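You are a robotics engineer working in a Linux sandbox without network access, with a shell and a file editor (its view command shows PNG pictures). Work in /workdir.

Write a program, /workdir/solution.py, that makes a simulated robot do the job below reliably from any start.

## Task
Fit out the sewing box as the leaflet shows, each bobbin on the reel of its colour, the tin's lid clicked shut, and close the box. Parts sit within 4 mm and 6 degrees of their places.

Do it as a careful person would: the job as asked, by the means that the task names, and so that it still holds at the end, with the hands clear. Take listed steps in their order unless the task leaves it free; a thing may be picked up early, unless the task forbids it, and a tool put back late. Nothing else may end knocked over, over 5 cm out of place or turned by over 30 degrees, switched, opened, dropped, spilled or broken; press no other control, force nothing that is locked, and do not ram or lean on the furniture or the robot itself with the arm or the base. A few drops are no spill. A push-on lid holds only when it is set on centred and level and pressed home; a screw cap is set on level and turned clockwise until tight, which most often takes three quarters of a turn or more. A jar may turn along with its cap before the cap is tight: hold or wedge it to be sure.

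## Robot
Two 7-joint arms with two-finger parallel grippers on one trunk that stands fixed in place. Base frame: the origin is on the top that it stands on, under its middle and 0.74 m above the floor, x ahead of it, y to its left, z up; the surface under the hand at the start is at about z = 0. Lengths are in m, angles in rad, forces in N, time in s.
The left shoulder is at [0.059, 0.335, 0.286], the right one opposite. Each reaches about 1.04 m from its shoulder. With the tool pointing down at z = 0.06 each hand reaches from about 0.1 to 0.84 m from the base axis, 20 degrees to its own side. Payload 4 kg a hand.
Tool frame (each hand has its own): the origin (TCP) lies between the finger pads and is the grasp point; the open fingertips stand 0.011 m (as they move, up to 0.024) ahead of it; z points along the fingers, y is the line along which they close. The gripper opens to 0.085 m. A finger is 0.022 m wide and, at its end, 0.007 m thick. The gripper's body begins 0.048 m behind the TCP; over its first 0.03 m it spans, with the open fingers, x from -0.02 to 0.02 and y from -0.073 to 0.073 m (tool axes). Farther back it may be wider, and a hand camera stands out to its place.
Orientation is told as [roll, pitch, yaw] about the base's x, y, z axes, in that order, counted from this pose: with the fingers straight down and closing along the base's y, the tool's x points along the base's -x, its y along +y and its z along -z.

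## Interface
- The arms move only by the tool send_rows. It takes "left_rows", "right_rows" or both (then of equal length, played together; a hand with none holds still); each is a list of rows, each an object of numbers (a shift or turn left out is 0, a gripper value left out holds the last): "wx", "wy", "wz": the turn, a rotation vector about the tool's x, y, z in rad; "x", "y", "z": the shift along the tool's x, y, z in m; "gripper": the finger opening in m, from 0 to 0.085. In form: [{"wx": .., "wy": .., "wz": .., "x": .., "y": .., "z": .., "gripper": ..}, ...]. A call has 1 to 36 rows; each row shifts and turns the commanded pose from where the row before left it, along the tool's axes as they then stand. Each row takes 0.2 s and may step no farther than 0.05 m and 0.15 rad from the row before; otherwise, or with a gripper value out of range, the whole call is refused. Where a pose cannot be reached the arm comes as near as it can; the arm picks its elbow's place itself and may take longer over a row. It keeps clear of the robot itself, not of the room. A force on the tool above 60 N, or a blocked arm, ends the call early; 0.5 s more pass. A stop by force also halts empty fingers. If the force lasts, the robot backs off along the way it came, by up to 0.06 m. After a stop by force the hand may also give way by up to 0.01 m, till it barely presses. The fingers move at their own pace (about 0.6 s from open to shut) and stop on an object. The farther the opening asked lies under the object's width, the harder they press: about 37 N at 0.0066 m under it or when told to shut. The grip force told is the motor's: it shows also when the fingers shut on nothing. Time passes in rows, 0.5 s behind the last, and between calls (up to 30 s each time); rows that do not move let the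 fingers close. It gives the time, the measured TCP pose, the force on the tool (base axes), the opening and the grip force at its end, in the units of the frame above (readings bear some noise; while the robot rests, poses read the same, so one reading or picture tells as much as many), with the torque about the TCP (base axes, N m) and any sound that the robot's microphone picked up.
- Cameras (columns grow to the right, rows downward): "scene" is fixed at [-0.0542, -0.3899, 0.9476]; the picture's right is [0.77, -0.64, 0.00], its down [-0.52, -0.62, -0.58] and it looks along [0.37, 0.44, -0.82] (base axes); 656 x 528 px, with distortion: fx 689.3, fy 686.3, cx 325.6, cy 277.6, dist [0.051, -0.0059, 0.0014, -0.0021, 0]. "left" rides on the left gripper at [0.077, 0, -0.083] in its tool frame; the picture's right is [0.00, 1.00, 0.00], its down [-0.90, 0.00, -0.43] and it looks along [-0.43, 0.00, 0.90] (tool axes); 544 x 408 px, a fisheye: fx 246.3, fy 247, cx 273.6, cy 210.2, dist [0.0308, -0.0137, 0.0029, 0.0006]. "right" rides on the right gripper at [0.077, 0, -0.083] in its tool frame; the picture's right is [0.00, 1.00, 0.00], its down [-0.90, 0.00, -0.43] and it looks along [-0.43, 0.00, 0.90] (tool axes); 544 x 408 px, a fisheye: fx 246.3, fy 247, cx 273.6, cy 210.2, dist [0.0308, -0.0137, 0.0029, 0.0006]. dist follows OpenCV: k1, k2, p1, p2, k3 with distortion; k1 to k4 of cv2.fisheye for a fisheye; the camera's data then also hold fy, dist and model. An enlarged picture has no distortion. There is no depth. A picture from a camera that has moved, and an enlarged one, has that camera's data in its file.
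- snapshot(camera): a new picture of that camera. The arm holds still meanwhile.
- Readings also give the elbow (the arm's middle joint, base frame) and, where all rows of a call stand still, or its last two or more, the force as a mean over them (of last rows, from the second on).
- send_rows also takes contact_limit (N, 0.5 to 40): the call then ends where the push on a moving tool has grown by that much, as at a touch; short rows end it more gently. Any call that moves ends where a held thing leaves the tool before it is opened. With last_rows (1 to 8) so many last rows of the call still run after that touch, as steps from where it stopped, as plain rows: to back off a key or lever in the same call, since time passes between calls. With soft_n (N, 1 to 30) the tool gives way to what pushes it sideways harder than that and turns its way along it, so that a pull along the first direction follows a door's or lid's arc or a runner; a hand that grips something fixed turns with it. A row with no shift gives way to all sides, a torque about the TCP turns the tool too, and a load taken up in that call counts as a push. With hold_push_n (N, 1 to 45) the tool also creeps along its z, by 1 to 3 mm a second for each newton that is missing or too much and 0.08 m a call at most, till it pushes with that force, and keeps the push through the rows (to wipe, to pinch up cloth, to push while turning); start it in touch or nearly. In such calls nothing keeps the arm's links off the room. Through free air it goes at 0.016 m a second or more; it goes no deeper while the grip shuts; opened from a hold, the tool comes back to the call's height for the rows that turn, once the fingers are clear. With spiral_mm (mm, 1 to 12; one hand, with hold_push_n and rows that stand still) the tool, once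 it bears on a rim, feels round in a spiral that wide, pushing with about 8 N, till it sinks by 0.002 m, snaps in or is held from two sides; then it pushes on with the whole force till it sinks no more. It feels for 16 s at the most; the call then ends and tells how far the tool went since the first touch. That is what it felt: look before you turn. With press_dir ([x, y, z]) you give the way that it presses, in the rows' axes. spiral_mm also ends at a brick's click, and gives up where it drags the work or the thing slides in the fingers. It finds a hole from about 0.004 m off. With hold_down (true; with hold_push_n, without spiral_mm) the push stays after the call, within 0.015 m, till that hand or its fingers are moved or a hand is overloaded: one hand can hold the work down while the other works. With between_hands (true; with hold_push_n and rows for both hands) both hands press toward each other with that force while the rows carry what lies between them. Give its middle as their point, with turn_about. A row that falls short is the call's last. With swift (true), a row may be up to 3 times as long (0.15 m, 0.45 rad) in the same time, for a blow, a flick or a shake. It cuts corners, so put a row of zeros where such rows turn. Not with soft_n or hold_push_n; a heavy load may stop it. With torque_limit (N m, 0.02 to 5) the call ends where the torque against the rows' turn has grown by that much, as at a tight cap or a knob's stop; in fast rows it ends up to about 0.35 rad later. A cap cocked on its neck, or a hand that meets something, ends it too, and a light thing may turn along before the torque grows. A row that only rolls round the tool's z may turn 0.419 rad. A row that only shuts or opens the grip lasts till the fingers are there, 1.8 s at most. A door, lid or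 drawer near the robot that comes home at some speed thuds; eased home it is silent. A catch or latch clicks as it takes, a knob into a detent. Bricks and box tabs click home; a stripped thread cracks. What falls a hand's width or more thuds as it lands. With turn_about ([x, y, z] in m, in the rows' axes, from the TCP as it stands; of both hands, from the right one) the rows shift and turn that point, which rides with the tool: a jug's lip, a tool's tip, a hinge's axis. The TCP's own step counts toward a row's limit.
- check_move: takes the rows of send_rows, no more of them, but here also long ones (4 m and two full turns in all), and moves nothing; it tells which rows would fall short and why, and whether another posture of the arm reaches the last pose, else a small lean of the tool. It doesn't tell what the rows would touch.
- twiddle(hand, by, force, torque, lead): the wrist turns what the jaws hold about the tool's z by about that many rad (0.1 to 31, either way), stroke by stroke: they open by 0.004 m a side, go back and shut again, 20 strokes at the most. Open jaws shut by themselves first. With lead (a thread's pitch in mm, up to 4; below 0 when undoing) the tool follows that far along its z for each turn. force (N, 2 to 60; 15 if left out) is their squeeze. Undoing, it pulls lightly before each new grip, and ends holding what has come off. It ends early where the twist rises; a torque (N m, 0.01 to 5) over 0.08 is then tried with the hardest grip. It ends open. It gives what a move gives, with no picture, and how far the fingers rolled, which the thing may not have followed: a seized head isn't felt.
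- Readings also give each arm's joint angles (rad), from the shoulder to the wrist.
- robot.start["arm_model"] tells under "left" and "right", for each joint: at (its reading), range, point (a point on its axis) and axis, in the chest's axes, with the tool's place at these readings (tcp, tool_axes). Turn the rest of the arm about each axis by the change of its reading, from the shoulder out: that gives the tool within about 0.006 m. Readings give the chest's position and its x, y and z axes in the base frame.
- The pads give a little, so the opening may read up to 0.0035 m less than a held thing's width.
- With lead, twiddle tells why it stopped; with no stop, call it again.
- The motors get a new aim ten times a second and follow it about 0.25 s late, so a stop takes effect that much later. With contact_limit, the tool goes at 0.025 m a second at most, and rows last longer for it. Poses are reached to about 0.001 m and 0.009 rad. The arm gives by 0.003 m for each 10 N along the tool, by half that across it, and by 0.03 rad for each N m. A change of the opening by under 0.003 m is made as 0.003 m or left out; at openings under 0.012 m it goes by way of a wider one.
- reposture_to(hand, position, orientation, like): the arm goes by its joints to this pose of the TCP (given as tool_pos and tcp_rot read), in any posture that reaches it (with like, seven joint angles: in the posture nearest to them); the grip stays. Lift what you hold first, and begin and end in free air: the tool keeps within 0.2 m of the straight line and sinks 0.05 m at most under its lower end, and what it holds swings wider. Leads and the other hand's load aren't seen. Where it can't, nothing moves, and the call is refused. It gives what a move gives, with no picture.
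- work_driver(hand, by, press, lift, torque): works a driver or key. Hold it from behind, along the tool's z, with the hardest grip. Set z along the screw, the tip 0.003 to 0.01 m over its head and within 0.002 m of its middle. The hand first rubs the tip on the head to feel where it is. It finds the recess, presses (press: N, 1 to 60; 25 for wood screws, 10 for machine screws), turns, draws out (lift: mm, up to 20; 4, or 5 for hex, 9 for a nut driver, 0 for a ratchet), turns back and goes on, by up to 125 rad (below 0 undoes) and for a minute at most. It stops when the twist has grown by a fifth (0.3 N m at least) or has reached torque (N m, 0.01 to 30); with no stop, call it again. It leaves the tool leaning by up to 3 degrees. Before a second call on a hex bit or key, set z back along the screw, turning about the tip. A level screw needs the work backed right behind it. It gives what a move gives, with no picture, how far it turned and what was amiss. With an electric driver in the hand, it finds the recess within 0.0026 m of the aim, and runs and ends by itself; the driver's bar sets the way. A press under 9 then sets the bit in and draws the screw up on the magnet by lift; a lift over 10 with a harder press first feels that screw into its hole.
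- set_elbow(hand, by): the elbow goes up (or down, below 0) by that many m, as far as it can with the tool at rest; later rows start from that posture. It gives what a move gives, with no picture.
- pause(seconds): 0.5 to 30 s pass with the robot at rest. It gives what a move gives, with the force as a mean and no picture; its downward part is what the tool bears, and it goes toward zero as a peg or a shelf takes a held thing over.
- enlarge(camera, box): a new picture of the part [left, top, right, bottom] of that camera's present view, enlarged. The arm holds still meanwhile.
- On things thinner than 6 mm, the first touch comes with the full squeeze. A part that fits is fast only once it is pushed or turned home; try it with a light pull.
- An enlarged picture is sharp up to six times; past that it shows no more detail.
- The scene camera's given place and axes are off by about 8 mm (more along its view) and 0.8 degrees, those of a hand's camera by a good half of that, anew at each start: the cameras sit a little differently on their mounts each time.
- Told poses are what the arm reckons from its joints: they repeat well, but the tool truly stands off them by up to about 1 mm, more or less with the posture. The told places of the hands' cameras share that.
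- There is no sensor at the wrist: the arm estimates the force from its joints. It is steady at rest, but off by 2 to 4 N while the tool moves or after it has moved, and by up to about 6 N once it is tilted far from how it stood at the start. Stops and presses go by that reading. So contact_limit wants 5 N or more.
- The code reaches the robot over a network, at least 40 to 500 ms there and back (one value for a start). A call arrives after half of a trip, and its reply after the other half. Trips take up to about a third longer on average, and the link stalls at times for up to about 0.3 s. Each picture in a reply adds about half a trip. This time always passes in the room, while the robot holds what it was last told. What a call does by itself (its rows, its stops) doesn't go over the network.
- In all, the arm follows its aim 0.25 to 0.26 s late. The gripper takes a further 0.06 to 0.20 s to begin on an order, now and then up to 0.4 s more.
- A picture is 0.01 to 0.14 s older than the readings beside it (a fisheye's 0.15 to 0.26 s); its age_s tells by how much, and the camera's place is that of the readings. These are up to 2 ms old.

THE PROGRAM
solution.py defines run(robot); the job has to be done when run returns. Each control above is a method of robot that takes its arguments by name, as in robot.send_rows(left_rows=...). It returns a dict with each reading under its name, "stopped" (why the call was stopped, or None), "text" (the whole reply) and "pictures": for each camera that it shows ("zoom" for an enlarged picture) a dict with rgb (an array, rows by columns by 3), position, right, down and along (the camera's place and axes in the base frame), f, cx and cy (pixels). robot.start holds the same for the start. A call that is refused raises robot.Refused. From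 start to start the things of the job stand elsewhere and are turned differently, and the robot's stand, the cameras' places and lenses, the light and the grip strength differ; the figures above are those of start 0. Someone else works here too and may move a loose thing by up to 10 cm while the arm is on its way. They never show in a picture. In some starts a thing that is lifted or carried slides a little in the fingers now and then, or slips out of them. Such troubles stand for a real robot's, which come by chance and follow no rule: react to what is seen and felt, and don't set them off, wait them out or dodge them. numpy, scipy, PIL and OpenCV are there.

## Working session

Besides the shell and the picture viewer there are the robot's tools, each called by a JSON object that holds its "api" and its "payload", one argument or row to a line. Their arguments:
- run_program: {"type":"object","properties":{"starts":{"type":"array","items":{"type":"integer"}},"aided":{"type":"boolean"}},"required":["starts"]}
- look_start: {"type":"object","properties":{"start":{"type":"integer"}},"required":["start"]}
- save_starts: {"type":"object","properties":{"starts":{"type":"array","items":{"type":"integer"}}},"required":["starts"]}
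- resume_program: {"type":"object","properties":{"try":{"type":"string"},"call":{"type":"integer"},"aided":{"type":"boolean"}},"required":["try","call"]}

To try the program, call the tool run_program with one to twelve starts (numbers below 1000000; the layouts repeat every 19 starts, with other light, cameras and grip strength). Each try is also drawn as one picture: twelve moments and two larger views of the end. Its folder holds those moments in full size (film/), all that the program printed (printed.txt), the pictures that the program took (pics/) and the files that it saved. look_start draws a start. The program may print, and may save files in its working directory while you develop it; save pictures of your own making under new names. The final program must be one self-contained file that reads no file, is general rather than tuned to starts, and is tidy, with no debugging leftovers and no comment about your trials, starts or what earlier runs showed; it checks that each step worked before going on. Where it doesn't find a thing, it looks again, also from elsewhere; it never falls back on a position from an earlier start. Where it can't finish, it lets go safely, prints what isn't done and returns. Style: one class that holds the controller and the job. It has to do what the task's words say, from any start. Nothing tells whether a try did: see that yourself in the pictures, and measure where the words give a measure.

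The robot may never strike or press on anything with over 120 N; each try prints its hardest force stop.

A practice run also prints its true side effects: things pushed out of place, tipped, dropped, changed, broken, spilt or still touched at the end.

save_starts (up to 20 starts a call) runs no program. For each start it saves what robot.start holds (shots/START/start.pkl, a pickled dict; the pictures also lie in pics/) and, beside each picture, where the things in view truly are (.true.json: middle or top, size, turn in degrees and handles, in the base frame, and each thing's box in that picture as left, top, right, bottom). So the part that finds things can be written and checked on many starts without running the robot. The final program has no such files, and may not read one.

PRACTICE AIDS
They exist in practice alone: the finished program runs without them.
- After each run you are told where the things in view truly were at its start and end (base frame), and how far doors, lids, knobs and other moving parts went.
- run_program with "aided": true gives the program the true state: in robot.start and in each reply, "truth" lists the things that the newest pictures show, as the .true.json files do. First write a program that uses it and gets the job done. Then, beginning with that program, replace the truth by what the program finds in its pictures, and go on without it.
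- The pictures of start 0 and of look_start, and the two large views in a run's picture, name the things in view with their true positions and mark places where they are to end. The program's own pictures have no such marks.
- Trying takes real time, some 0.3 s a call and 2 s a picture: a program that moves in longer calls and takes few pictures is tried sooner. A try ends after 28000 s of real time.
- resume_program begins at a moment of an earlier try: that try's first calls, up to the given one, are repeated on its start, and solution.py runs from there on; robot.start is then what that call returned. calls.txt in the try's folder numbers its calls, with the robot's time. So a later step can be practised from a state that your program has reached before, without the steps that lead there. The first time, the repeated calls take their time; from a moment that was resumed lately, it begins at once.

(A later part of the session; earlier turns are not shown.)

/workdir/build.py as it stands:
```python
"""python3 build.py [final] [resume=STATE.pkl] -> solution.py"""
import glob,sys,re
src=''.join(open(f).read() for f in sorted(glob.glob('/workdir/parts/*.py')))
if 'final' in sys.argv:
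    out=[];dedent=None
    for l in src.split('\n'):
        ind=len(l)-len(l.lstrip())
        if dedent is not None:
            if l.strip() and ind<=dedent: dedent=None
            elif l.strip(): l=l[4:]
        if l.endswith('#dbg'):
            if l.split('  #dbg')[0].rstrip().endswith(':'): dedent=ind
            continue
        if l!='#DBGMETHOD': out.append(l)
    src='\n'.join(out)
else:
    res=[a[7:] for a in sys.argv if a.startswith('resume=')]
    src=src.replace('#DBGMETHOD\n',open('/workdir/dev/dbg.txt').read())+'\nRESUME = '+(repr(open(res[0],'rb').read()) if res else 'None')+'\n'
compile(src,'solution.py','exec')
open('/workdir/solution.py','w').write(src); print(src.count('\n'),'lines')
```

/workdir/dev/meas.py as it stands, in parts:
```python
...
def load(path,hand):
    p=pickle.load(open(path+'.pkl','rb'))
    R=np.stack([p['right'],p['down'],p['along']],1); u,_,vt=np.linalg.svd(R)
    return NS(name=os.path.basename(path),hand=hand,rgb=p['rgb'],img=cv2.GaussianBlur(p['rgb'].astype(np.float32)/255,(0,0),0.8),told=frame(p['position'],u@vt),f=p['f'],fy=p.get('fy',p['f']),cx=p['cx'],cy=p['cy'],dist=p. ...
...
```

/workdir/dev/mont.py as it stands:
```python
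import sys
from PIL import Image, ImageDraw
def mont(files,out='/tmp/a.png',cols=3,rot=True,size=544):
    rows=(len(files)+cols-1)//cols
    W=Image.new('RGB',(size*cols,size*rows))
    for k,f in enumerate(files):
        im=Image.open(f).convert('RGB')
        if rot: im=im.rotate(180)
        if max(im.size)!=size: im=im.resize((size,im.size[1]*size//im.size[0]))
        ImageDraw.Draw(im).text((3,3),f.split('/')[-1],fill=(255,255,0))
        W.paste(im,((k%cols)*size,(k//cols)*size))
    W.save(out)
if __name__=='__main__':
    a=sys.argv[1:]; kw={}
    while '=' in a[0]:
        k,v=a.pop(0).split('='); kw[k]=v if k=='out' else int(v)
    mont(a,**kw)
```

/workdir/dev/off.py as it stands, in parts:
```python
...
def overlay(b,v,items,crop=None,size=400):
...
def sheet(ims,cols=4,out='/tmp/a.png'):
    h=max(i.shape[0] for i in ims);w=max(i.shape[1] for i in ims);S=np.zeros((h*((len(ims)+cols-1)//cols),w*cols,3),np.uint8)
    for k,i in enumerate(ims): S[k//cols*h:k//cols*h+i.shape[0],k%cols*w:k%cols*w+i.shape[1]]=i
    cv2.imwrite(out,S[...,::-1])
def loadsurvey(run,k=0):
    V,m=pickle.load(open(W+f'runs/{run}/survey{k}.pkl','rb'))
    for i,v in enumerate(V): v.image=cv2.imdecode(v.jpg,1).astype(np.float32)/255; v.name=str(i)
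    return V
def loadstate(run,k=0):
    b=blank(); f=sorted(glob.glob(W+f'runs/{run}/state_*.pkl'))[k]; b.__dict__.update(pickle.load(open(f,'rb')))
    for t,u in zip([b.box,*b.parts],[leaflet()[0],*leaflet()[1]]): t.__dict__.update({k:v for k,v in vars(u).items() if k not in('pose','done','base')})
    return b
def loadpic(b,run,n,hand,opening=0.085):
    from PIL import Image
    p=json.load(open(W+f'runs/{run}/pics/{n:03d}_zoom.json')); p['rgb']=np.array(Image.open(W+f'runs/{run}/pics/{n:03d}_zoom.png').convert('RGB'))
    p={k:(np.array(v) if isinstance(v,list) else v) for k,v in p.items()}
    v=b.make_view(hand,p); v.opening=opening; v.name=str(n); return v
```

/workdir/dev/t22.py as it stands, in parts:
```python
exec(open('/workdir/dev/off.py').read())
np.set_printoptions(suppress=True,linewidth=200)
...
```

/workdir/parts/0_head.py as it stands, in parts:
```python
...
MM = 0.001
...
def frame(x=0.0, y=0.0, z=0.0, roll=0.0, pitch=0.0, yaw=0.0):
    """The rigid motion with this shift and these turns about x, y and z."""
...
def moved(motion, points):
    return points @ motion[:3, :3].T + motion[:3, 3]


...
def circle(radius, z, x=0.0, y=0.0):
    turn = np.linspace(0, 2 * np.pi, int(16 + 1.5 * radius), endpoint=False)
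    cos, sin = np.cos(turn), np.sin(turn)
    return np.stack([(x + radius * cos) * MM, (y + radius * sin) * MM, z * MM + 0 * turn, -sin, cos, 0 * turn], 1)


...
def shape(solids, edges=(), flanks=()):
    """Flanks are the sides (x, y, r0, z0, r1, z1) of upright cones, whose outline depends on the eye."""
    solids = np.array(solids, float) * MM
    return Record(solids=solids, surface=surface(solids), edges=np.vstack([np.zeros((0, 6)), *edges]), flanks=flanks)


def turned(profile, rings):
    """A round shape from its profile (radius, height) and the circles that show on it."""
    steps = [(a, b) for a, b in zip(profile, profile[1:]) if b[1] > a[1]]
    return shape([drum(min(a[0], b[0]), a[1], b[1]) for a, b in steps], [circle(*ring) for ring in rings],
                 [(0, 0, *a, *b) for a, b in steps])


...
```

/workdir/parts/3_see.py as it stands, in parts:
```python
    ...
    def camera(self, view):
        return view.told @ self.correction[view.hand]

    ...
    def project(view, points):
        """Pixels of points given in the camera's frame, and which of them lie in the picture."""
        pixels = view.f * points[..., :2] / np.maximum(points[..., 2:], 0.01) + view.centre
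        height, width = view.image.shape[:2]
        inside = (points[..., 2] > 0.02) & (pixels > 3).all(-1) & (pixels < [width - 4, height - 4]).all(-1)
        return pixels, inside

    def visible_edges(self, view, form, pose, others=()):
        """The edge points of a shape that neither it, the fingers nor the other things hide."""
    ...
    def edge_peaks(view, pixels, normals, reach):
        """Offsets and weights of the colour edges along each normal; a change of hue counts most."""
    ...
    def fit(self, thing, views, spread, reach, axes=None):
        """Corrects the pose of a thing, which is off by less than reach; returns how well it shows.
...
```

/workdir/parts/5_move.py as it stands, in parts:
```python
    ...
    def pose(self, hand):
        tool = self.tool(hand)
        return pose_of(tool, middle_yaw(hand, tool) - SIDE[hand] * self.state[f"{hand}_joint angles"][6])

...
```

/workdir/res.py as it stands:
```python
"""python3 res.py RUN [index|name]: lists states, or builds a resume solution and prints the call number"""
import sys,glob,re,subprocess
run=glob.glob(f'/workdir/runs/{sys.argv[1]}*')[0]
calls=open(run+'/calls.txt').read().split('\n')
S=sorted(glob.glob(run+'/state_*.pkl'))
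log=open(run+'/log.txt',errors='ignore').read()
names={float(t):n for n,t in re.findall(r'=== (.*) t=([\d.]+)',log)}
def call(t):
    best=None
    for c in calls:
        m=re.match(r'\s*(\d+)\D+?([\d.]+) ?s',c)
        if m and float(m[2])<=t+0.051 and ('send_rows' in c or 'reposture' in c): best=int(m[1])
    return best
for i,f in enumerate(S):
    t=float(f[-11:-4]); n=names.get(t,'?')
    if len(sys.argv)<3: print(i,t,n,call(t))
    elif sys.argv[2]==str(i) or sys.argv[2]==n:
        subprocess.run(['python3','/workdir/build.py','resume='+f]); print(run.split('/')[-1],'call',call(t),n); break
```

```bash
cd /workdir && sed -n '/=== long divider/,/=== left short/p' runs/014_start5/log.txt | cut -c1-210 | sed -n '8,70p'; sed -n '/=== yellow reel/,$p' runs/014_start5/log.txt | cut -c1-420
```

```text
   [140.3] l 12 {'contac': 7} [0.4825 0.4487 0.0505 0.     0.     4.9912] F [-0.5, 1.6, 1.7] w 0.0164  
   [141.8] l 2  [0.4827 0.4488 0.0506 0.     0.002  4.9912] F [-0.2, 1.4, 1.8] w 0.0047  
  fit#2 long divider [0.1 0.6 0.  0.  0.  0.4] [0.77] at [482.6 449.4   6. ] -73.87
   [144.5] l 8  [0.4835 0.4489 0.1412 0.     0.002  4.9912] F [-0.9, 0.6, 0.0] w 0.0047  
   [147.3] l 10  [ 0.2922  0.1841  0.1491 -0.003  -0.005   4.7172] F [-0.8, 0.8, 0.0] w 0.0047  
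  fit#3 long divider [ 0.4  0.1  0.4 -0.1 -1.6] [0.82] at [292.2 184.8 104.1] -89.57
  grip [0.85 0.79 0.78 0.76 0.8 ] [np.float64(-0.4), np.float64(-2.5), np.float64(-3.4), np.float64(-4.8), np.float64(0.3)]
  fit#4 box [ 1.   0.2  0.5  0.   0.  -0.5] [0.75] at [285.3 184.8   0.5] -89.98
   [149.9] l 5  [0.2936 0.1836 0.0937 0.     0.003  4.7092] F [-1.8, 1.1, 0.4] w 0.0047  
  fit#5 box [ 0.1  0.2 -0.2  0.   0.  -0. ] [0.8] at [285.5 184.9   0.3] -89.98
   [151.4] l 2  [ 0.2934  0.1844  0.0869 -0.002   0.003   4.7092] F [-2.0, 1.4, 0.4] w 0.0047  
   [155.5] l 17 {'contac': 7} [ 0.2934  0.1841  0.0725  0.     -0.004   4.7102] F [-0.1, -0.3, 4.7] w 0.0047  
   [157.5] l 11 {'contac': 7} [ 0.2934  0.1839  0.0659  0.     -0.002   4.7102] F [-0.7, -0.7, 3.1] w 0.0047 STOP row 6 (left hand): touch 
  lower [ 0.  -0.4 12.7  0.  -4.   0.2]
   [161.0] l 14  [0.2939 0.184  0.0658 0.     0.002  4.7112] F [-2.7, -1.4, 5.7] w 0.0047  
   [162.4] l 8 {'contac': 9} [0.2938 0.184  0.0659 0.     0.002  4.7122] F [-2.0, 0.5, 3.2] w 0.0047 STOP row 3 (left hand): touch 
  lower [ 0.4 -0.3 12.7  0.   0.   2.2]
   [167.1] l 20  [0.2941 0.1838 0.0657 0.004  0.002  4.7142] F [-0.4, 1.3, 5.2] w 0.0052  
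   [168.4] l 7 {'contac': 9} [0.2939 0.1838 0.0657 0.     0.002  4.7122] F [-1.7, 0.9, 2.7] w 0.0047 STOP row 3 (left hand): touch 
   [171.1] l 10  [0.2941 0.1844 0.1135 0.002  0.002  4.7102] F [0.1, 1.8, 0.8] w 0.0047  
  fit#6 long divider [  0.1  -0.2   2.1   2.3 -10.3] [0.68] at [294.  184.9  66.8] -89.97
  grip [0.71 0.76 0.59 0.79 0.53 0.7  0.83 0.59 0.78 0.53 0.8  0.83 0.63 0.77 0.57 0.8  0.83 0.63 0.74 0.54 0.64 0.77 0.55 0.77 0.5 ] [np.float64(-2.1), np.float64(-3.0), np.float64(-9.3), np.float64(-10.2), np
  SLID
  fit#7 box [ 0.   0.1 -0.3  0.   0.   0.4] [0.85] at [285.5 185.    0. ] -89.96
   [173.7] l 3  [0.2944 0.1825 0.0955 0.     0.091  4.7132] F [-0.2, 3.0, 0.8] w 0.0047  
  fit#8 box [-0.2 -0.2  0.4  0.   0.  -0.2] [0.83] at [285.3 184.8   0.4] -89.97
   [175.2] l 2  [0.293  0.1825 0.0905 0.     0.091  4.7132] F [-0.5, 0.5, 1.2] w 0.0047  
   [179.4] l 17 {'contac': 7} [0.2934 0.182  0.0752 0.     0.084  4.7092] F [-2.1, -0.7, 3.8] w 0.0047  
   [181.5] l 11 {'contac': 7} [ 0.2934  0.1821  0.0654 -0.002   0.084   4.7072] F [-1.1, 2.4, 3.7] w 0.0047 STOP row 7 (left hand): touch 
  lower [-0.4 -0.3  8.8 -2.5 -2.  -3. ]
   [185.0] l 14  [ 0.2937  0.1819  0.0652 -0.002   0.084   4.7092] F [-1.8, 0.2, 6.0] w 0.0052  
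   [186.4] l 6 {'contac': 9} [ 0.2936  0.182   0.0652 -0.002   0.084   4.7092] F [-1.1, 2.4, 4.1] w 0.0047 STOP row 3 (left hand): touch 
  lower [-0.2 -0.4  8.6 -2.5 -2.  -1. ]
   [191.1] l 20  [0.2942 0.1818 0.0653 0.     0.085  4.7112] F [-0.2, 0.6, 5.5] w 0.0052  
   [192.5] l 6 {'contac': 9} [ 0.2938  0.1819  0.0653 -0.002   0.087   4.7092] F [-1.8, 0.2, 3.3] w 0.0052 STOP row 3 (left hand): touch 
   [195.2] l 10  [0.2934 0.1827 0.1128 0.     0.087  4.7072] F [-0.8, 1.4, -1.2] w 0.0047  
  fit#9 long divider [  0.1   0.5   2.7   1.2 -11.9] [0.72] at [293.4 185.1  62.2] -90.13
  grip [0.75 0.78 0.58 0.73 0.51 0.72 0.78 0.62 0.71 0.54 0.75 0.73 0.62 0.68 0.57 0.74 0.7  0.72 0.67 0.57 0.66 0.78 0.57 0.77 0.52] [np.float64(-2.7), np.float64(-3.7), np.float64(-6.7), np.float64(-7.8), np.
  SLID
  fit#10 box [ 0.2 -0.  -0.   0.   0.  -0.1] [0.84] at [285.5 184.8   0.4] -89.98
   [197.7] l 3  [0.2936 0.1807 0.096  0.007  0.168  4.7092] F [-1.5, -0.2, 0.4] w 0.0047  
  fit#11 box [ 0.2  0.   0.1  0.   0.  -0.2] [0.81] at [285.7 184.8   0.5] -89.99
   [199.2] l 2  [ 0.2938  0.1815  0.0903 -0.002   0.166   4.7072] F [-1.3, 1.2, 1.9] w 0.0047  
   [203.5] l 18 {'contac': 7} [ 0.2934  0.1809  0.0745 -0.002   0.166   4.7072] F [0.4, 1.0, 1.7] w 0.0047  
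   [205.9] l 11 {'contac': 7} [ 0.2936  0.1812  0.0645 -0.002   0.16    4.7092] F [-2.2, 1.0, 3.2] w 0.0047 STOP row 8 (left hand): touch 
  lower [-0.2 -0.6  8.4 -2.7 -5.9 -0.7]
   [209.4] l 14  [ 0.2938  0.181   0.0645 -0.002   0.161   4.7112] F [-1.6, 1.7, 4.9] w 0.0047  
   [210.8] l 5 {'contac': 9} [ 0.2938  0.181   0.0645 -0.002   0.161   4.7082] F [-2.6, 2.2, 2.6] w 0.0047 STOP row 3 (left hand): touch 
  lower [ 0.  -0.8  8.4 -2.7 -4.9 -1.7]
   [215.5] l 20  [0.2941 0.1811 0.0645 0.     0.159  4.7132] F [-1.1, 2.4, 4.0] w 0.0052  
   [216.9] l 5 {'contac': 9} [0.2939 0.1809 0.0644 0.002  0.164  4.7122] F [-1.5, 2.8, 2.6] w 0.0047 STOP row 3 (left hand): touch 
   [219.6] l 10  [0.2936 0.1809 0.1131 0.002  0.164  4.7122] F [-0.1, 1.9, 1.4] w 0.0047  
  fit#12 long divider [ 0.6  0.3  1.2  1.7 -2.8] [0.71] at [293.9 185.3  64.7] -89.85
  grip [0.74 0.76 0.61 0.76 0.56 0.71 0.73 0.69 0.74 0.55 0.75 0.71 0.68 0.72 0.57 0.75 0.68 0.68 0.7  0.59 0.72 0.77 0.59 0.78 0.54] [np.float64(-1.1), np.float64(-2.3), np.float64(-6.7), np.float64(-8.0), np.
  SLID
  fit#13 box [-0.2 -0.1 -0.1  0.   0.   0.6] [0.83] at [285.5 184.7   0.4] -89.95
   [222.1] l 3  [ 0.2935  0.1783  0.0928 -0.002   0.321   4.7042] F [-0.9, 3.4, 1.1] w 0.0047  
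  fit#14 box [-0.2  0.2  0.1  0.   0.  -0.4] [0.77] at [285.3 184.9   0.5] -89.98
   [223.6] l 2  [ 0.2937  0.1781  0.0864 -0.002   0.324   4.7112] F [-0.5, 2.5, 2.4] w 0.0047  
   [227.7] l 17 {'contac': 7} [ 0.2936  0.1782  0.0719 -0.002   0.324   4.7112] F [-0.2, 1.3, 0.6] w 0.0047  
   [230.6] l 11 {'contac': 7} [ 0.2938  0.178   0.0533 -0.002   0.317   4.7122] F [-0.1, 3.0, 4.0] w 0.0047  
  lower [ 0.4  0.1  0.6 -3.3 -5.   2.1]
   [232.0] l 2  [0.2938 0.1777 0.0528 0.     0.326  4.7122] F [-0.6, 2.4, 0.9] w 0.0127  
=== yellow reel t=369.6 real=396
  plan yellow reel right [ 0.546 -0.093  0.052  0.     0.    -1.833] [ 0.334  0.23   0.067  0.     0.    -2.362] 1.06 0.0095
  routes 3 1
   [373.2] l 9  [0.3504 0.5205 0.3494 0.     0.003  1.199 ] F [-0.4, 0.3, 0.7] w 0.0341  
  check right ok
   [378.3] r 18  [ 0.5453 -0.0928  0.1306  0.     -0.003  -1.829 ] F [-0.1, 0.5, -1.4] w 0.0377  
  fit#42 yellow reel [-0.8  0. ] [0.8] at [545.2 -93.2   0. ] -60.0
   [380.0] r 3  [ 0.5447 -0.0937  0.1057  0.     -0.003  -1.829 ] F [0.9, -0.3, -1.7] w 0.0377  
   [383.1] r 12 {'contac': 7} [ 0.5448 -0.0928  0.0517  0.     -0.003  -1.829 ] F [0.0, -1.6, -1.6] w 0.0377  
   [384.5] r 2  [ 0.5448 -0.0928  0.0516  0.     -0.003  -1.838 ] F [0.1, -1.6, -2.0] w 0.0255  
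  fit#43 yellow reel [-0.3  0.4  0.   0.   0.   0. ] [0.61] at [544.3 -92.9   0. ] -60.0
   [387.2] r 8  [ 0.5453 -0.0933  0.1413  0.     -0.003  -1.838 ] F [-1.2, -0.2, -2.7] w 0.0255  
   [388.7] r 11  [ 0.5082 -0.0387  0.1444 -0.002   0.004  -1.927 ] F [0.6, -0.9, -2.3] w 0.0255  right hand out of reach, approached as far as the arm can: row 2 (row 2: joint 1 at its end (1 is at the shoulder); short by 0.011 m and 0.017 rad)
  TROUBLE the right arm fell short of its goal
```

```bash
cd /workdir && sed -n '/=== pincushion/,/TROUBLE/p' runs/014_start2/log.txt | cut -c1-200; sed -n '/=== tin lid/,$p' runs/014_start2/log.txt | cut -c1-260; sed -n '/=== peg rail/,/SLID/p' runs/014_start4/log.txt | cut -c1-200
```

```text
=== pincushion t=677.9 real=682
  plan pincushion right [ 0.489  0.134  0.037  0.     0.25  -3.142] [ 0.249  0.274  0.045  0.     0.25  -2.162] 2.71 0.0033
  routes 1 2
  check right ok
   [682.3] r 8  [ 0.4693  0.1332  0.1155 -0.004   0.251  -3.1472] F [-4.6, -3.1, -0.1] w 0.0595  
  fit#97 pincushion [ 0.4 -1.3] [0.75] at [486.4 133.    0. ] -150.0
   [684.1] r 3  [ 0.4748  0.1328  0.0907  0.004   0.253  -3.1432] F [-2.4, -1.6, 2.3] w 0.0595  
   [687.5] r 13 {'contac': 7} [ 0.4876  0.1326  0.0369  0.005   0.252  -3.1432] F [-1.2, -1.3, 1.9] w 0.0595  
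   [689.4] r 2  [ 0.488   0.1326  0.0382 -0.002   0.252  -3.1432] F [-2.1, -0.8, 3.9] w 0.0388  
  TROUBLE the grip on the pincushion has failed
=== tin lid t=770.0 real=747
  plan tin lid left [ 0.225 -0.199  0.023  0.     0.     1.309] [0.239 0.112 0.051 0.    0.    1.507] 1.3 0.006
  routes 1 1
   [775.4] r 19  [ 0.3018 -0.5505  0.3484 -0.004   0.002  -1.298 ] F [-2.6, -2.1, 0.2] w 0.0558  
  check left ok
   [780.7] l 21  [ 0.2238 -0.1983  0.102   0.     -0.004   1.305 ] F [-0.4, 1.3, -0.6] w 0.0619  
  fit#103 tin lid [-2.1 -2.5] [0.48] at [ 222.2 -201.1    0. ] -105.0
   [782.5] l 3  [ 0.2216 -0.2006  0.078   0.     -0.004   1.305 ] F [-1.1, 0.1, -0.9] w 0.0619  
   [785.6] l 12 {'contac': 7} [ 0.2219 -0.2009  0.023  -0.001   0.005   1.305 ] F [-0.7, 1.3, -2.6] w 0.0619  
   [787.2] l 2  [ 0.2219 -0.201   0.0233 -0.002   0.005   1.305 ] F [-0.8, 1.3, -2.6] w 0.0507  
  fit#104 tin lid [-0.5  0.4  0.   0.   0.   0. ] [0.36] at [ 221.6 -200.5   -0. ] -105.0
   [790.0] l 8  [ 0.2215 -0.2004  0.1131 -0.001   0.005   1.305 ] F [-0.4, 1.8, -1.3] w 0.0507  
   [792.6] l 9  [0.2372 0.1127 0.128  0.002  0.004  1.508 ] F [0.3, 1.7, -1.0] w 0.0507  
  fit#105 tin lid [ 0.3 -0.3 -1.  -0.5 17.8] [0.41] at [237.  112.6 105.7] -93.37
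  grip [0.44 0.18 0.22 0.12 0.33] [np.float64(1.0), np.float64(-2.6), np.float64(-5.8), np.float64(-7.4), np.float64(1.8)]
  fit#106 box [-0.  -1.7  1.3  0.   0.  -4.4] [0.79] at [280.2 189.4   0.1] -93.93
  fit#107 button tin [1.6 0.6] [0.52] at [239.7 111.2   8.4] -93.93
   [795.7] l 6  [ 0.2405  0.1111  0.067  -0.007   0.002   1.499 ] F [0.4, 1.9, -1.9] w 0.0507  
   [799.7] l 16 {'contac': 7} [ 0.2404  0.1103  0.0549 -0.005   0.003   1.499 ] F [0.3, 1.3, 0.2] w 0.0507  
  lower [ 0.3 -0.5  2.2 -3.  -2.   0.9]
   [801.0] l 3 {'hold_p': 30} [0.2408 0.1101 0.0426 0.     0.007  1.499 ] F [-1.9, -0.3, 9.6] w 0.0503  heard: snap
   [802.9] l 2  [0.2399 0.1104 0.0426 0.002  0.003  1.497 ] F [-2.7, 0.9, -1.6] w 0.0568  
   [805.1] l 7  [0.2397 0.1109 0.1189 0.     0.005  1.497 ] F [-1.2, 0.9, -0.8] w 0.0575  
  fit#108 tin lid [0.8 0.3] [0.46] at [240.5 111.5  29.4] -93.93
  placed [0.8 0.3 0. ]
=== box lid t=805.1 real=780
  plan box lid left [0.174 0.531 0.102 0.    0.    2.895] [0.28  0.189 0.124 0.    0.    1.502] 1.57 0.012
  routes 3 3
  check left left hand would fall short: row 5, 6 (row 5: joint 1 at its end (1 is at the shoulder); short by 0.042 m and 0.017 rad; another posture of the arm reaches the last pose)
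  plan box lid left [0.174 0.531 0.102 0.    0.    2.895] [0.28  0.189 0.124 0.    0.    4.644] 1.58 0.012
  routes 3 3
  check left left hand would fall short: row 5, 6 (row 5: joint 1 at its end (1 is at the shoulder); short by 0.042 m and 0.017 rad; another posture of the arm reaches the last pose)
  plan box lid left [0.174 0.531 0.102 0.    0.    6.036] [0.28  0.189 0.124 0.    0.    4.644] 1.69 0.012
  routes 3 3
  check left left hand would fall short: row 7, 8 (row 7: joint 1 at its end (1 is at the shoulder); short by 0.045 m and 0.0 rad; another posture of the arm reaches the last pose)
  plan box lid left [0.174 0.531 0.102 0.    0.    6.036] [0.28  0.189 0.124 0.    0.    1.502] 1.82 0.012
  routes 3 4
  check left left hand would fall short: row 7, 8 (row 7: joint 1 at its end (1 is at the shoulder); short by 0.045 m and 0.0 rad; another posture of the arm reaches the last pose)
  plan box lid left [ 0.173  0.531  0.104  0.    -0.25   2.895] [ 0.28   0.19   0.126  0.    -0.25   1.502] 1.77 0.012
  routes 3 3
  check left ok
   [813.5] l 17  [ 0.1907  0.5267  0.1809 -0.002  -0.25    2.897 ] F [-0.6, -1.1, -1.1] w 0.0286  
  fit#109 box lid [-0.2 -0.3  0.   0.   0.  -0.7] [0.81] at [174.  530.8   0. ] -14.18
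   [815.3] l 3  [ 0.1864  0.5272  0.1572 -0.002  -0.25    2.897 ] F [0.9, 1.7, -1.2] w 0.0286  
   [818.5] l 12 {'contac': 7} [ 0.1732  0.5304  0.1045 -0.002  -0.25    2.896 ] F [-1.7, 0.6, -2.0] w 0.0286  
   [819.9] l 2  [ 0.1733  0.5305  0.1046 -0.002  -0.25    2.896 ] F [-1.7, 0.7, -1.9] w 0.016  
  fit#110 box lid [-0.3  0.6  0.   0.   0.   0.7] [0.86] at [173.3 530.4  -0. ] -14.14
   [822.7] l 8  [ 0.1883  0.5265  0.1924 -0.002  -0.25    2.897 ] F [-0.9, 2.9, -5.5] w 0.016  
   [826.7] l 14  [ 0.2798  0.1902  0.2099 -0.004  -0.248   1.505 ] F [-0.2, 1.2, -5.9] w 0.016  
  fit#111 box lid [ 0.3  0.   0.2  0.6 -2.7] [0.84] at [279.9 189.9 105. ] -93.87
  grip [0.87 0.77 0.34 0.36 0.74] [np.float64(-0.3), np.float64(-0.3), np.float64(-9.6), np.float64(-11.1), np.float64(-0.3)]
  fit#112 box [0. 0. 0. 0. 0. 0.] [0.] at [280.2 189.4   0.1] -93.93
  TROUBLE the box isn't where it was
=== peg rail t=224.2 real=270
  plan peg rail left [ 0.354 -0.095  0.06   0.     0.     1.584] [0.334 0.185 0.069 0.    0.    1.573] 0.73 0.012
  routes 1 1
  check left ok
   [228.2] l 14  [ 0.3538 -0.0951  0.1406 -0.004   0.      1.583 ] F [-0.4, 0.5, -1.6] w 0.0179  
  fit#21 peg rail [0.9 2.1 0.  0.  0.  1.3] [0.94] at [355.3 -93.    0. ] -89.17
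   [229.7] l 3  [ 0.3549 -0.093   0.1152 -0.004   0.      1.585 ] F [-0.3, 0.0, -0.6] w 0.0179  
   [232.8] l 12 {'contac': 7} [ 0.3552 -0.0928  0.0597 -0.004   0.      1.585 ] F [-0.3, -0.1, -0.2] w 0.0179  
   [234.2] l 2  [ 0.3552 -0.0929  0.06    0.003  -0.005   1.585 ] F [-0.6, -1.8, -0.7] w 0.0052  
  fit#22 peg rail [ 0.5 -0.5  0.   0.   0.  -1.6] [0.9] at [355.5 -93.6   0. ] -89.26
   [236.8] l 8  [ 0.3553 -0.0926  0.1507  0.004  -0.004   1.586 ] F [-0.4, -0.6, -2.0] w 0.0052  
   [239.3] l 8  [0.3337 0.1861 0.1641 0.006  0.002  1.576 ] F [-0.7, -1.6, -1.1] w 0.0052  
  fit#23 peg rail [ 0.8 -0.4  3.  -0.4 -2. ] [0.44] at [334.3 184.3 101.1] -89.78
  grip [0.47 0.46 0.45 0.46 0.4 ] [np.float64(-3.0), np.float64(-4.3), np.float64(-5.7), np.float64(-7.0), np.float64(-0.4)]
  SLID
```

```bash
cd /workdir && python3 - <<'E'
import pickle,numpy as np
for n in (2,5):
    s=pickle.load(open(f'shots/{n}/start.pkl','rb'))
    for h in('left','right'):
        print(h,s[h+'_joint angles'],[j['range'] for j in s['arm_model'][h]['joints']] if 'joints' in s['arm_model'][h] else s['arm_model'][h].keys())
E
python3 dev/mont.py cols=4 size=400 runs/014_start2/f097.jpg runs/014_start2/f103.jpg runs/014_start2/f104.jpg runs/014_start2/f107.jpg runs/014_start2/f108.jpg runs/014_start2/f102.jpg runs/014_start4/f023.jpg runs/014_start2/f112.jpg
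```

```text
left [0.188, 0.414, -0.483, 1.543, 0.199, 1.236, 2.44] dict_keys(['at', 'range', 'point', 'axis', 'slides', 'tcp', 'tool_axes'])
right [-0.456, 0.538, -1.066, 1.52, 0.476, 1.363, 2.492] dict_keys(['at', 'range', 'point', 'axis', 'slides', 'tcp', 'tool_axes'])
left [-0.094, 0.304, -0.693, 1.539, 0.197, 1.368, 2.525] dict_keys(['at', 'range', 'point', 'axis', 'slides', 'tcp', 'tool_axes'])
right [-0.138, 0.316, -0.78, 1.466, 0.222, 1.45, 2.498] dict_keys(['at', 'range', 'point', 'axis', 'slides', 'tcp', 'tool_axes'])
```

View /tmp/a.png

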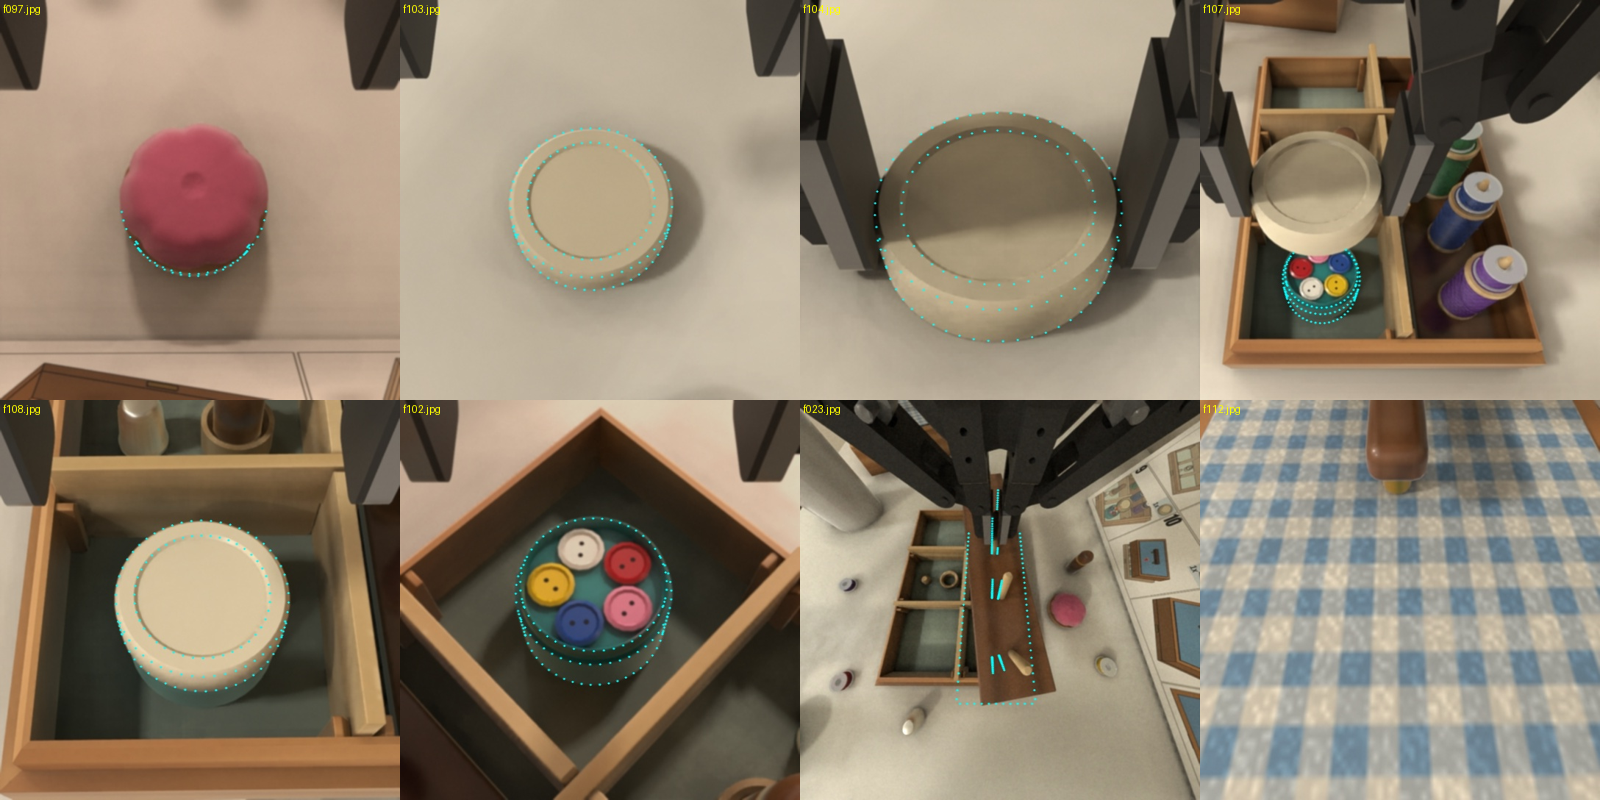

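```bash
cd /workdir && python3 - <<'E'
import pickle,numpy as np
s=pickle.load(open(f'shots/2/start.pkl','rb'))
for h in('left','right'):
    print(h,{k:np.round(v,2).tolist() for k,v in s['arm_model'][h].items() if k in('range','axis')})
E
grep -n "enlarge" runs/014_start2/calls.txt | tail -22 | tr '\n' ';'; ls runs/014_start2/pics/*.png | tail -22 | xargs -n1 basename | tr '\n' ' '; python3 res.py 014_start2 | tail -6
```

```text
left {'range': [[-3.05, 3.05], [-2.2, 2.2], [-3.05, 3.05], [0.03, 2.53], [-3.05, 3.05], [-2.04, 2.04], [-3.05, 3.05]], 'axis': [[0.0, 0.0, -1.0], [0.19, 0.98, 0.0], [0.39, -0.08, 0.92], [0.58, 0.79, -0.19], [0.72, -0.61, -0.33], [0.65, 0.76, -0.0], [-0.0, 0.0, -1.0]]}
right {'range': [[-3.05, 3.05], [-2.2, 2.2], [-3.05, 3.05], [0.03, 2.53], [-3.05, 3.05], [-2.04, 2.04], [-3.05, 3.05]], 'axis': [[0.0, 0.0, 1.0], [0.44, 0.9, 0.0], [-0.46, 0.23, -0.86], [-0.46, 0.76, 0.45], [-0.78, -0.59, 0.2], [-0.6, 0.8, -0.0], [-0.0, -0.0, 1.0]]}
365:365 699.3 s enlarge;366:366 699.7 s enlarge;369:369 709.5 s enlarge;370:370 710.0 s enlarge;373:373 721.7 s enlarge;374:374 722.2 s enlarge;376:376 724.6 s enlarge;377:377 725.1 s enlarge;381:381 740.6 s enlarge;385:385 747.4 s enlarge;388:388 755.3 s enlarge;389:389 755.9 s enlarge;395:395 770.3 s enlarge;399:399 780.9 s enlarge;403:403 787.5 s enlarge;406:406 792.9 s enlarge;407:407 793.5 s enlarge;413:413 805.3 s enlarge;420:420 813.8 s enlarge;424:424 820.1 s enlarge;427:427 827.0 s enlarge;428:428 827.6 s enlarge;409_zoom.png 410_zoom.png 413_zoom.png 414_zoom.png 417_zoom.png 418_zoom.png 420_zoom.png 421_zoom.png 426_zoom.png 430_zoom.png 433_zoom.png 434_zoom.png 440_zoom.png 445_zoom.png 449_zoom.png 452_zoom.png 453_zoom.png 459_zoom.png 466_zoom.png 470_zoom.png 474_zoom.png 475_zoom.png 14 599.7 needle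 case 316
15 649.0 thimble 337
16 677.9 pincushion 354
17 724.4 button tin 375
18 770.0 tin lid 394
19 805.1 box lid 412
```

```bash
cd /workdir && cat > dev/t23.py <<'E'
exec(open('/workdir/dev/off.py').read())
np.set_printoptions(suppress=True,precision=2,linewidth=200)
R='014_start2'
b=loadstate(R,18); t=b.parts[-2]
V=[loadpic(b,R,445,'left',0.062),loadpic(b,R,449,'left',0.0507),loadpic(b,R,459,'left',0.0575)]
t.shape=turned([(25.2,0),(25.2,11),(23.3,13.6)],[(25.2,0),(23.3,13.6),(19.2,13.6)])
t.pose=frame(0.2216,-0.2005,0)
print(b.fit(t,V[:2],(0.002,0.002),0.002),t.pose[:3,3]*1000)
P=t.pose
from scipy.optimize import minimize
def sup(r,z,views,pose):
    f=shape(t.shape.solids/MM*[1,1,1,.93,.93,.9,.93],[circle(r,z)])
    out=[]
    for v in views:
        e=b.visible_edges(v,f,pose); c=inv(b.camera(v))@pose
        px=b.project(v,moved(c,e[:,:3]))[0]; al=b.project(v,moved(c,e[:,:3]+1e-5*e[:,3:]))[0]-px
        n=al[:,::-1]*[1,-1]/norm(al,axis=1,keepdims=True); o,w=b.edge_peaks(v,px,n,4)
        out.append((w*np.exp(-.5*(o/1.3)**2)).max(1).mean())
    return np.mean(out)
for name,rs,zs in(('bottom',np.arange(23.5,27,.25),np.arange(-2,3,.5)),('top',np.arange(21.5,26.5,.25),np.arange(9,16,.5)),('ring',np.arange(17,21.4,.25),np.arange(10,16,.5))):
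    S=np.array([[sup(r,z,V[:2],P) for z in zs] for r in rs]); M=(S==ndimage.maximum_filter(S,3))&(S>0.6*S.max())
    print(name,[(rs[i],zs[j],round(S[i,j],2)) for i,j in zip(*np.nonzero(M))])
ims=[overlay(b,v,[(t.shape,P,[])],crop=30,size=520) for v in V[:2]]
t.pose=frame(0.2405,0.1115,0.0294); b.dbg=lambda k,*a:print(a[3:]); b.fit(t,V[2:],(0.002,0.002,0.003),0.002)
ims.append(overlay(b,V[2],[(t.shape,t.pose,[])],crop=30,size=520)); sheet(ims,3)
E
python3 dev/t23.py 2>&1 | sed 's/np.float64//g'
```

```text
0.3348312532681358 [ 221.83 -201.06    0.  ]
bottom [((24.5), (-0.5), (0.5)), ((25.0), (1.0), (0.53))]
Traceback (most recent call last):
  File "/workdir/dev/t23.py", line 21, in <module>
    S=np.array([[sup(r,z,V[:2],P) for z in zs] for r in rs]); M=(S==ndimage.maximum_filter(S,3))&(S>0.6*S.max())
                 ~~~^^^^^^^^^^^^^
  File "/workdir/dev/t23.py", line 17, in sup
    n=al[:,::-1]*[1,-1]/norm(al,axis=1,keepdims=True); o,w=b.edge_peaks(v,px,n,4)
                                                           ~~~~~~~~~~~~^^^^^^^^^^
  File "core", line 405, in edge_peaks
  File "core", line 405, in <genexpr>
cv2.error: OpenCV(4.12.0) /io/opencv/modules/imgproc/src/imgwarp.cpp:1703: error: (-215:Assertion failed) !_map1.empty() in function 'remap'
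```

View /tmp/a.png

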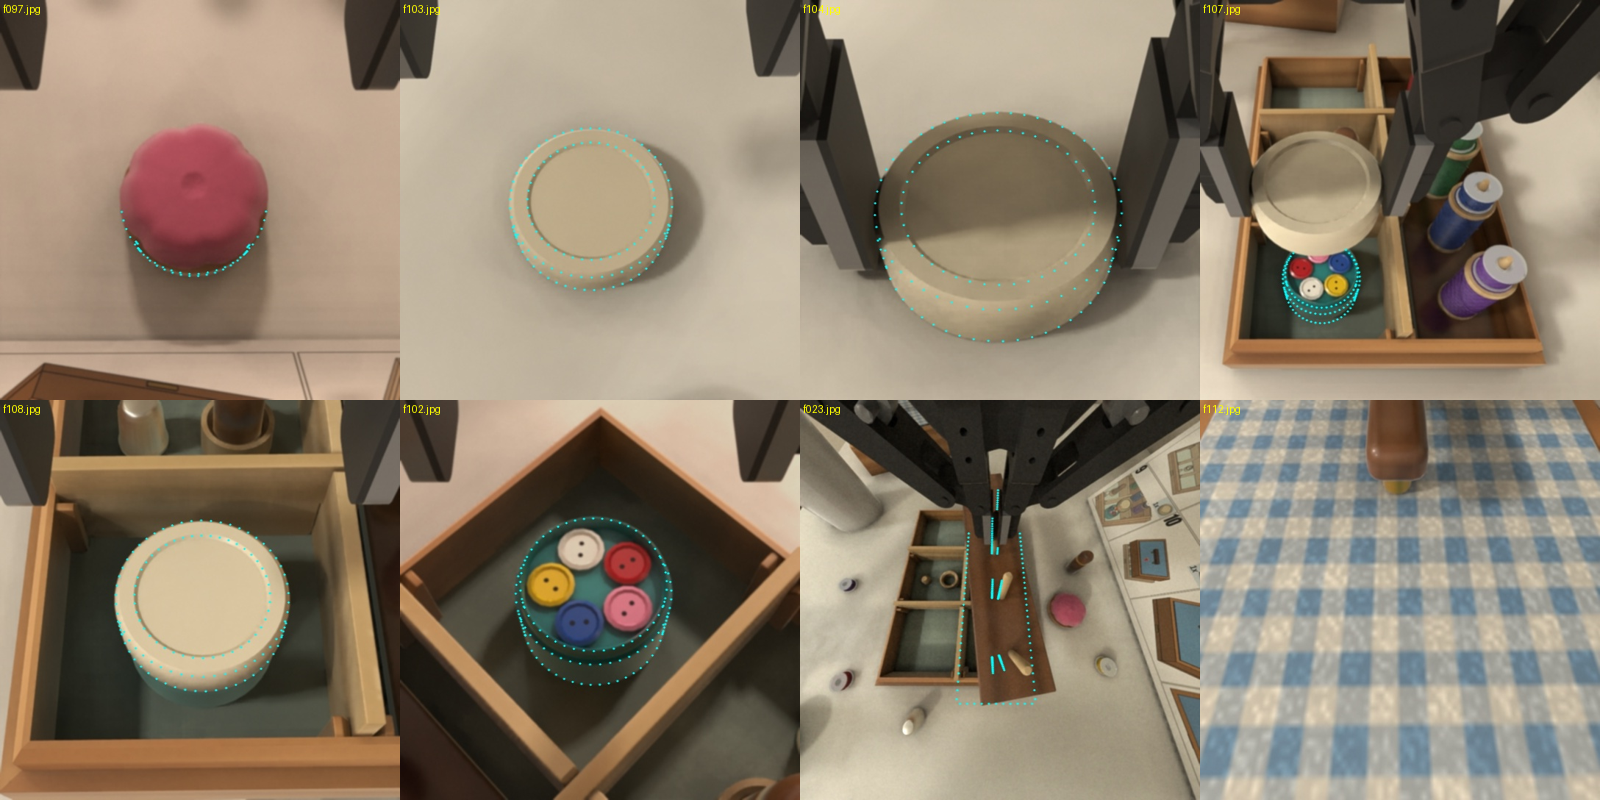

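```bash
cd /workdir && cat > dev/t23.py <<'E'
exec(open('/workdir/dev/off.py').read())
np.set_printoptions(suppress=True,precision=2,linewidth=200)
R='014_start2'
b=loadstate(R,18); t=b.parts[-2]
V=[loadpic(b,R,445,'left',0.062),loadpic(b,R,449,'left',0.0507),loadpic(b,R,459,'left',0.0575)]
def rect(v,P,z,s=9):
    g=np.stack(np.meshgrid(np.arange(-34*s,34*s),np.arange(-34*s,34*s)),-1)/s*MM
    pts=np.concatenate([g,z*MM+0*g[...,:1]],-1)
    px=b.project(v,moved(inv(b.camera(v))@P,pts))[0].astype(np.float32)
    im=cv2.remap(v.image,px,None,cv2.INTER_CUBIC); im=np.clip((im-im.mean())*1.8+.55,0,1); im=(im*255).astype(np.uint8)
    for r in (19,23,25): 
        for a in np.arange(0,6.28,0.26): cv2.circle(im,(int((34+r*np.cos(a))*s),int((34+r*np.sin(a))*s)),1,(0,255,255),-1)
    return im
P=frame(0.2216,-0.2005,0,yaw=1.305)
sheet([rect(v,P,z,7) for v in V[:2] for z in (0,11,13)],3)
E
python3 dev/t23.py
```

```text
(no output)
```

View /tmp/a.png

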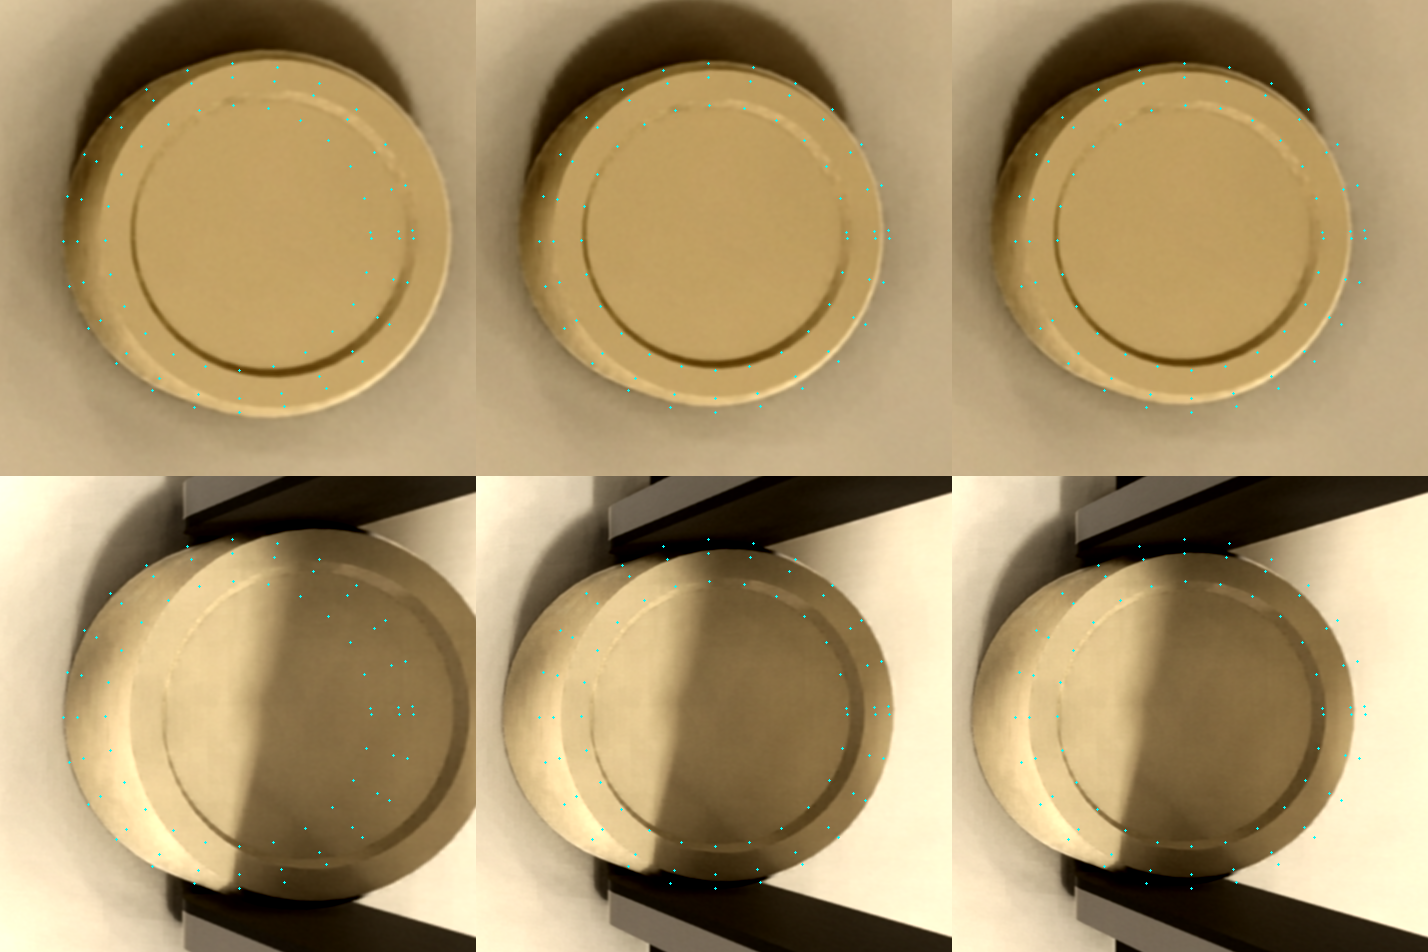

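```bash
cd /workdir && ls runs/014_start2/pics/*.png | tail -27 | head -6 | xargs -n1 basename | tr '\n' ' '; cat > dev/t23.py <<'E'
exec(open('/workdir/dev/off.py').read())
np.set_printoptions(suppress=True,precision=2,linewidth=200)
R='014_start2'
b=loadstate(R,17)
def rect(v,P,z,s=9):
    g=np.stack(np.meshgrid(np.arange(-34*s,34*s),np.arange(-34*s,34*s)),-1)/s*MM
    pts=np.concatenate([g,z*MM+0*g[...,:1]],-1)
    px=b.project(v,moved(inv(b.camera(v))@P,pts))[0].astype(np.float32)
    im=cv2.remap(v.image,px,None,cv2.INTER_CUBIC); im=np.clip((im-im.mean())*1.5+.55,0,1); im=(im*255).astype(np.uint8)
    for r in (21.5,23.5): 
        for a in np.arange(0,6.28,0.26): cv2.circle(im,(int((34+r*np.cos(a))*s),int((34+r*np.sin(a))*s)),1,(0,255,255),-1)
    return im
t=b.parts[-3]
V=[loadpic(b,R,n,'right',0.06) for n in (426,430)]
b.fit(t,V,(0.002,0.002),0.003); print(t.pose[:3,3])
ims=[rect(V[1],t.pose,z,5) for z in (0,27)]+[rect(V[0],t.pose,z,5) for z in (0,27)]
c=b.parts[-4]; S=loadsurvey(R,1); c.pose=frame(0.486,0.145,0)
for v in S:
    if len(b.visible_edges(v,c.shape,c.pose))>30: ims.append(overlay(b,v,[(c.shape,c.pose,[])],crop=45,size=340))
sheet(ims[:12],4)
E
python3 dev/t23.py
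```

```text
388_zoom.png 391_zoom.png 392_zoom.png 398_zoom.png 401_zoom.png 409_zoom.png [ 0.53 -0.21  0.  ]
```

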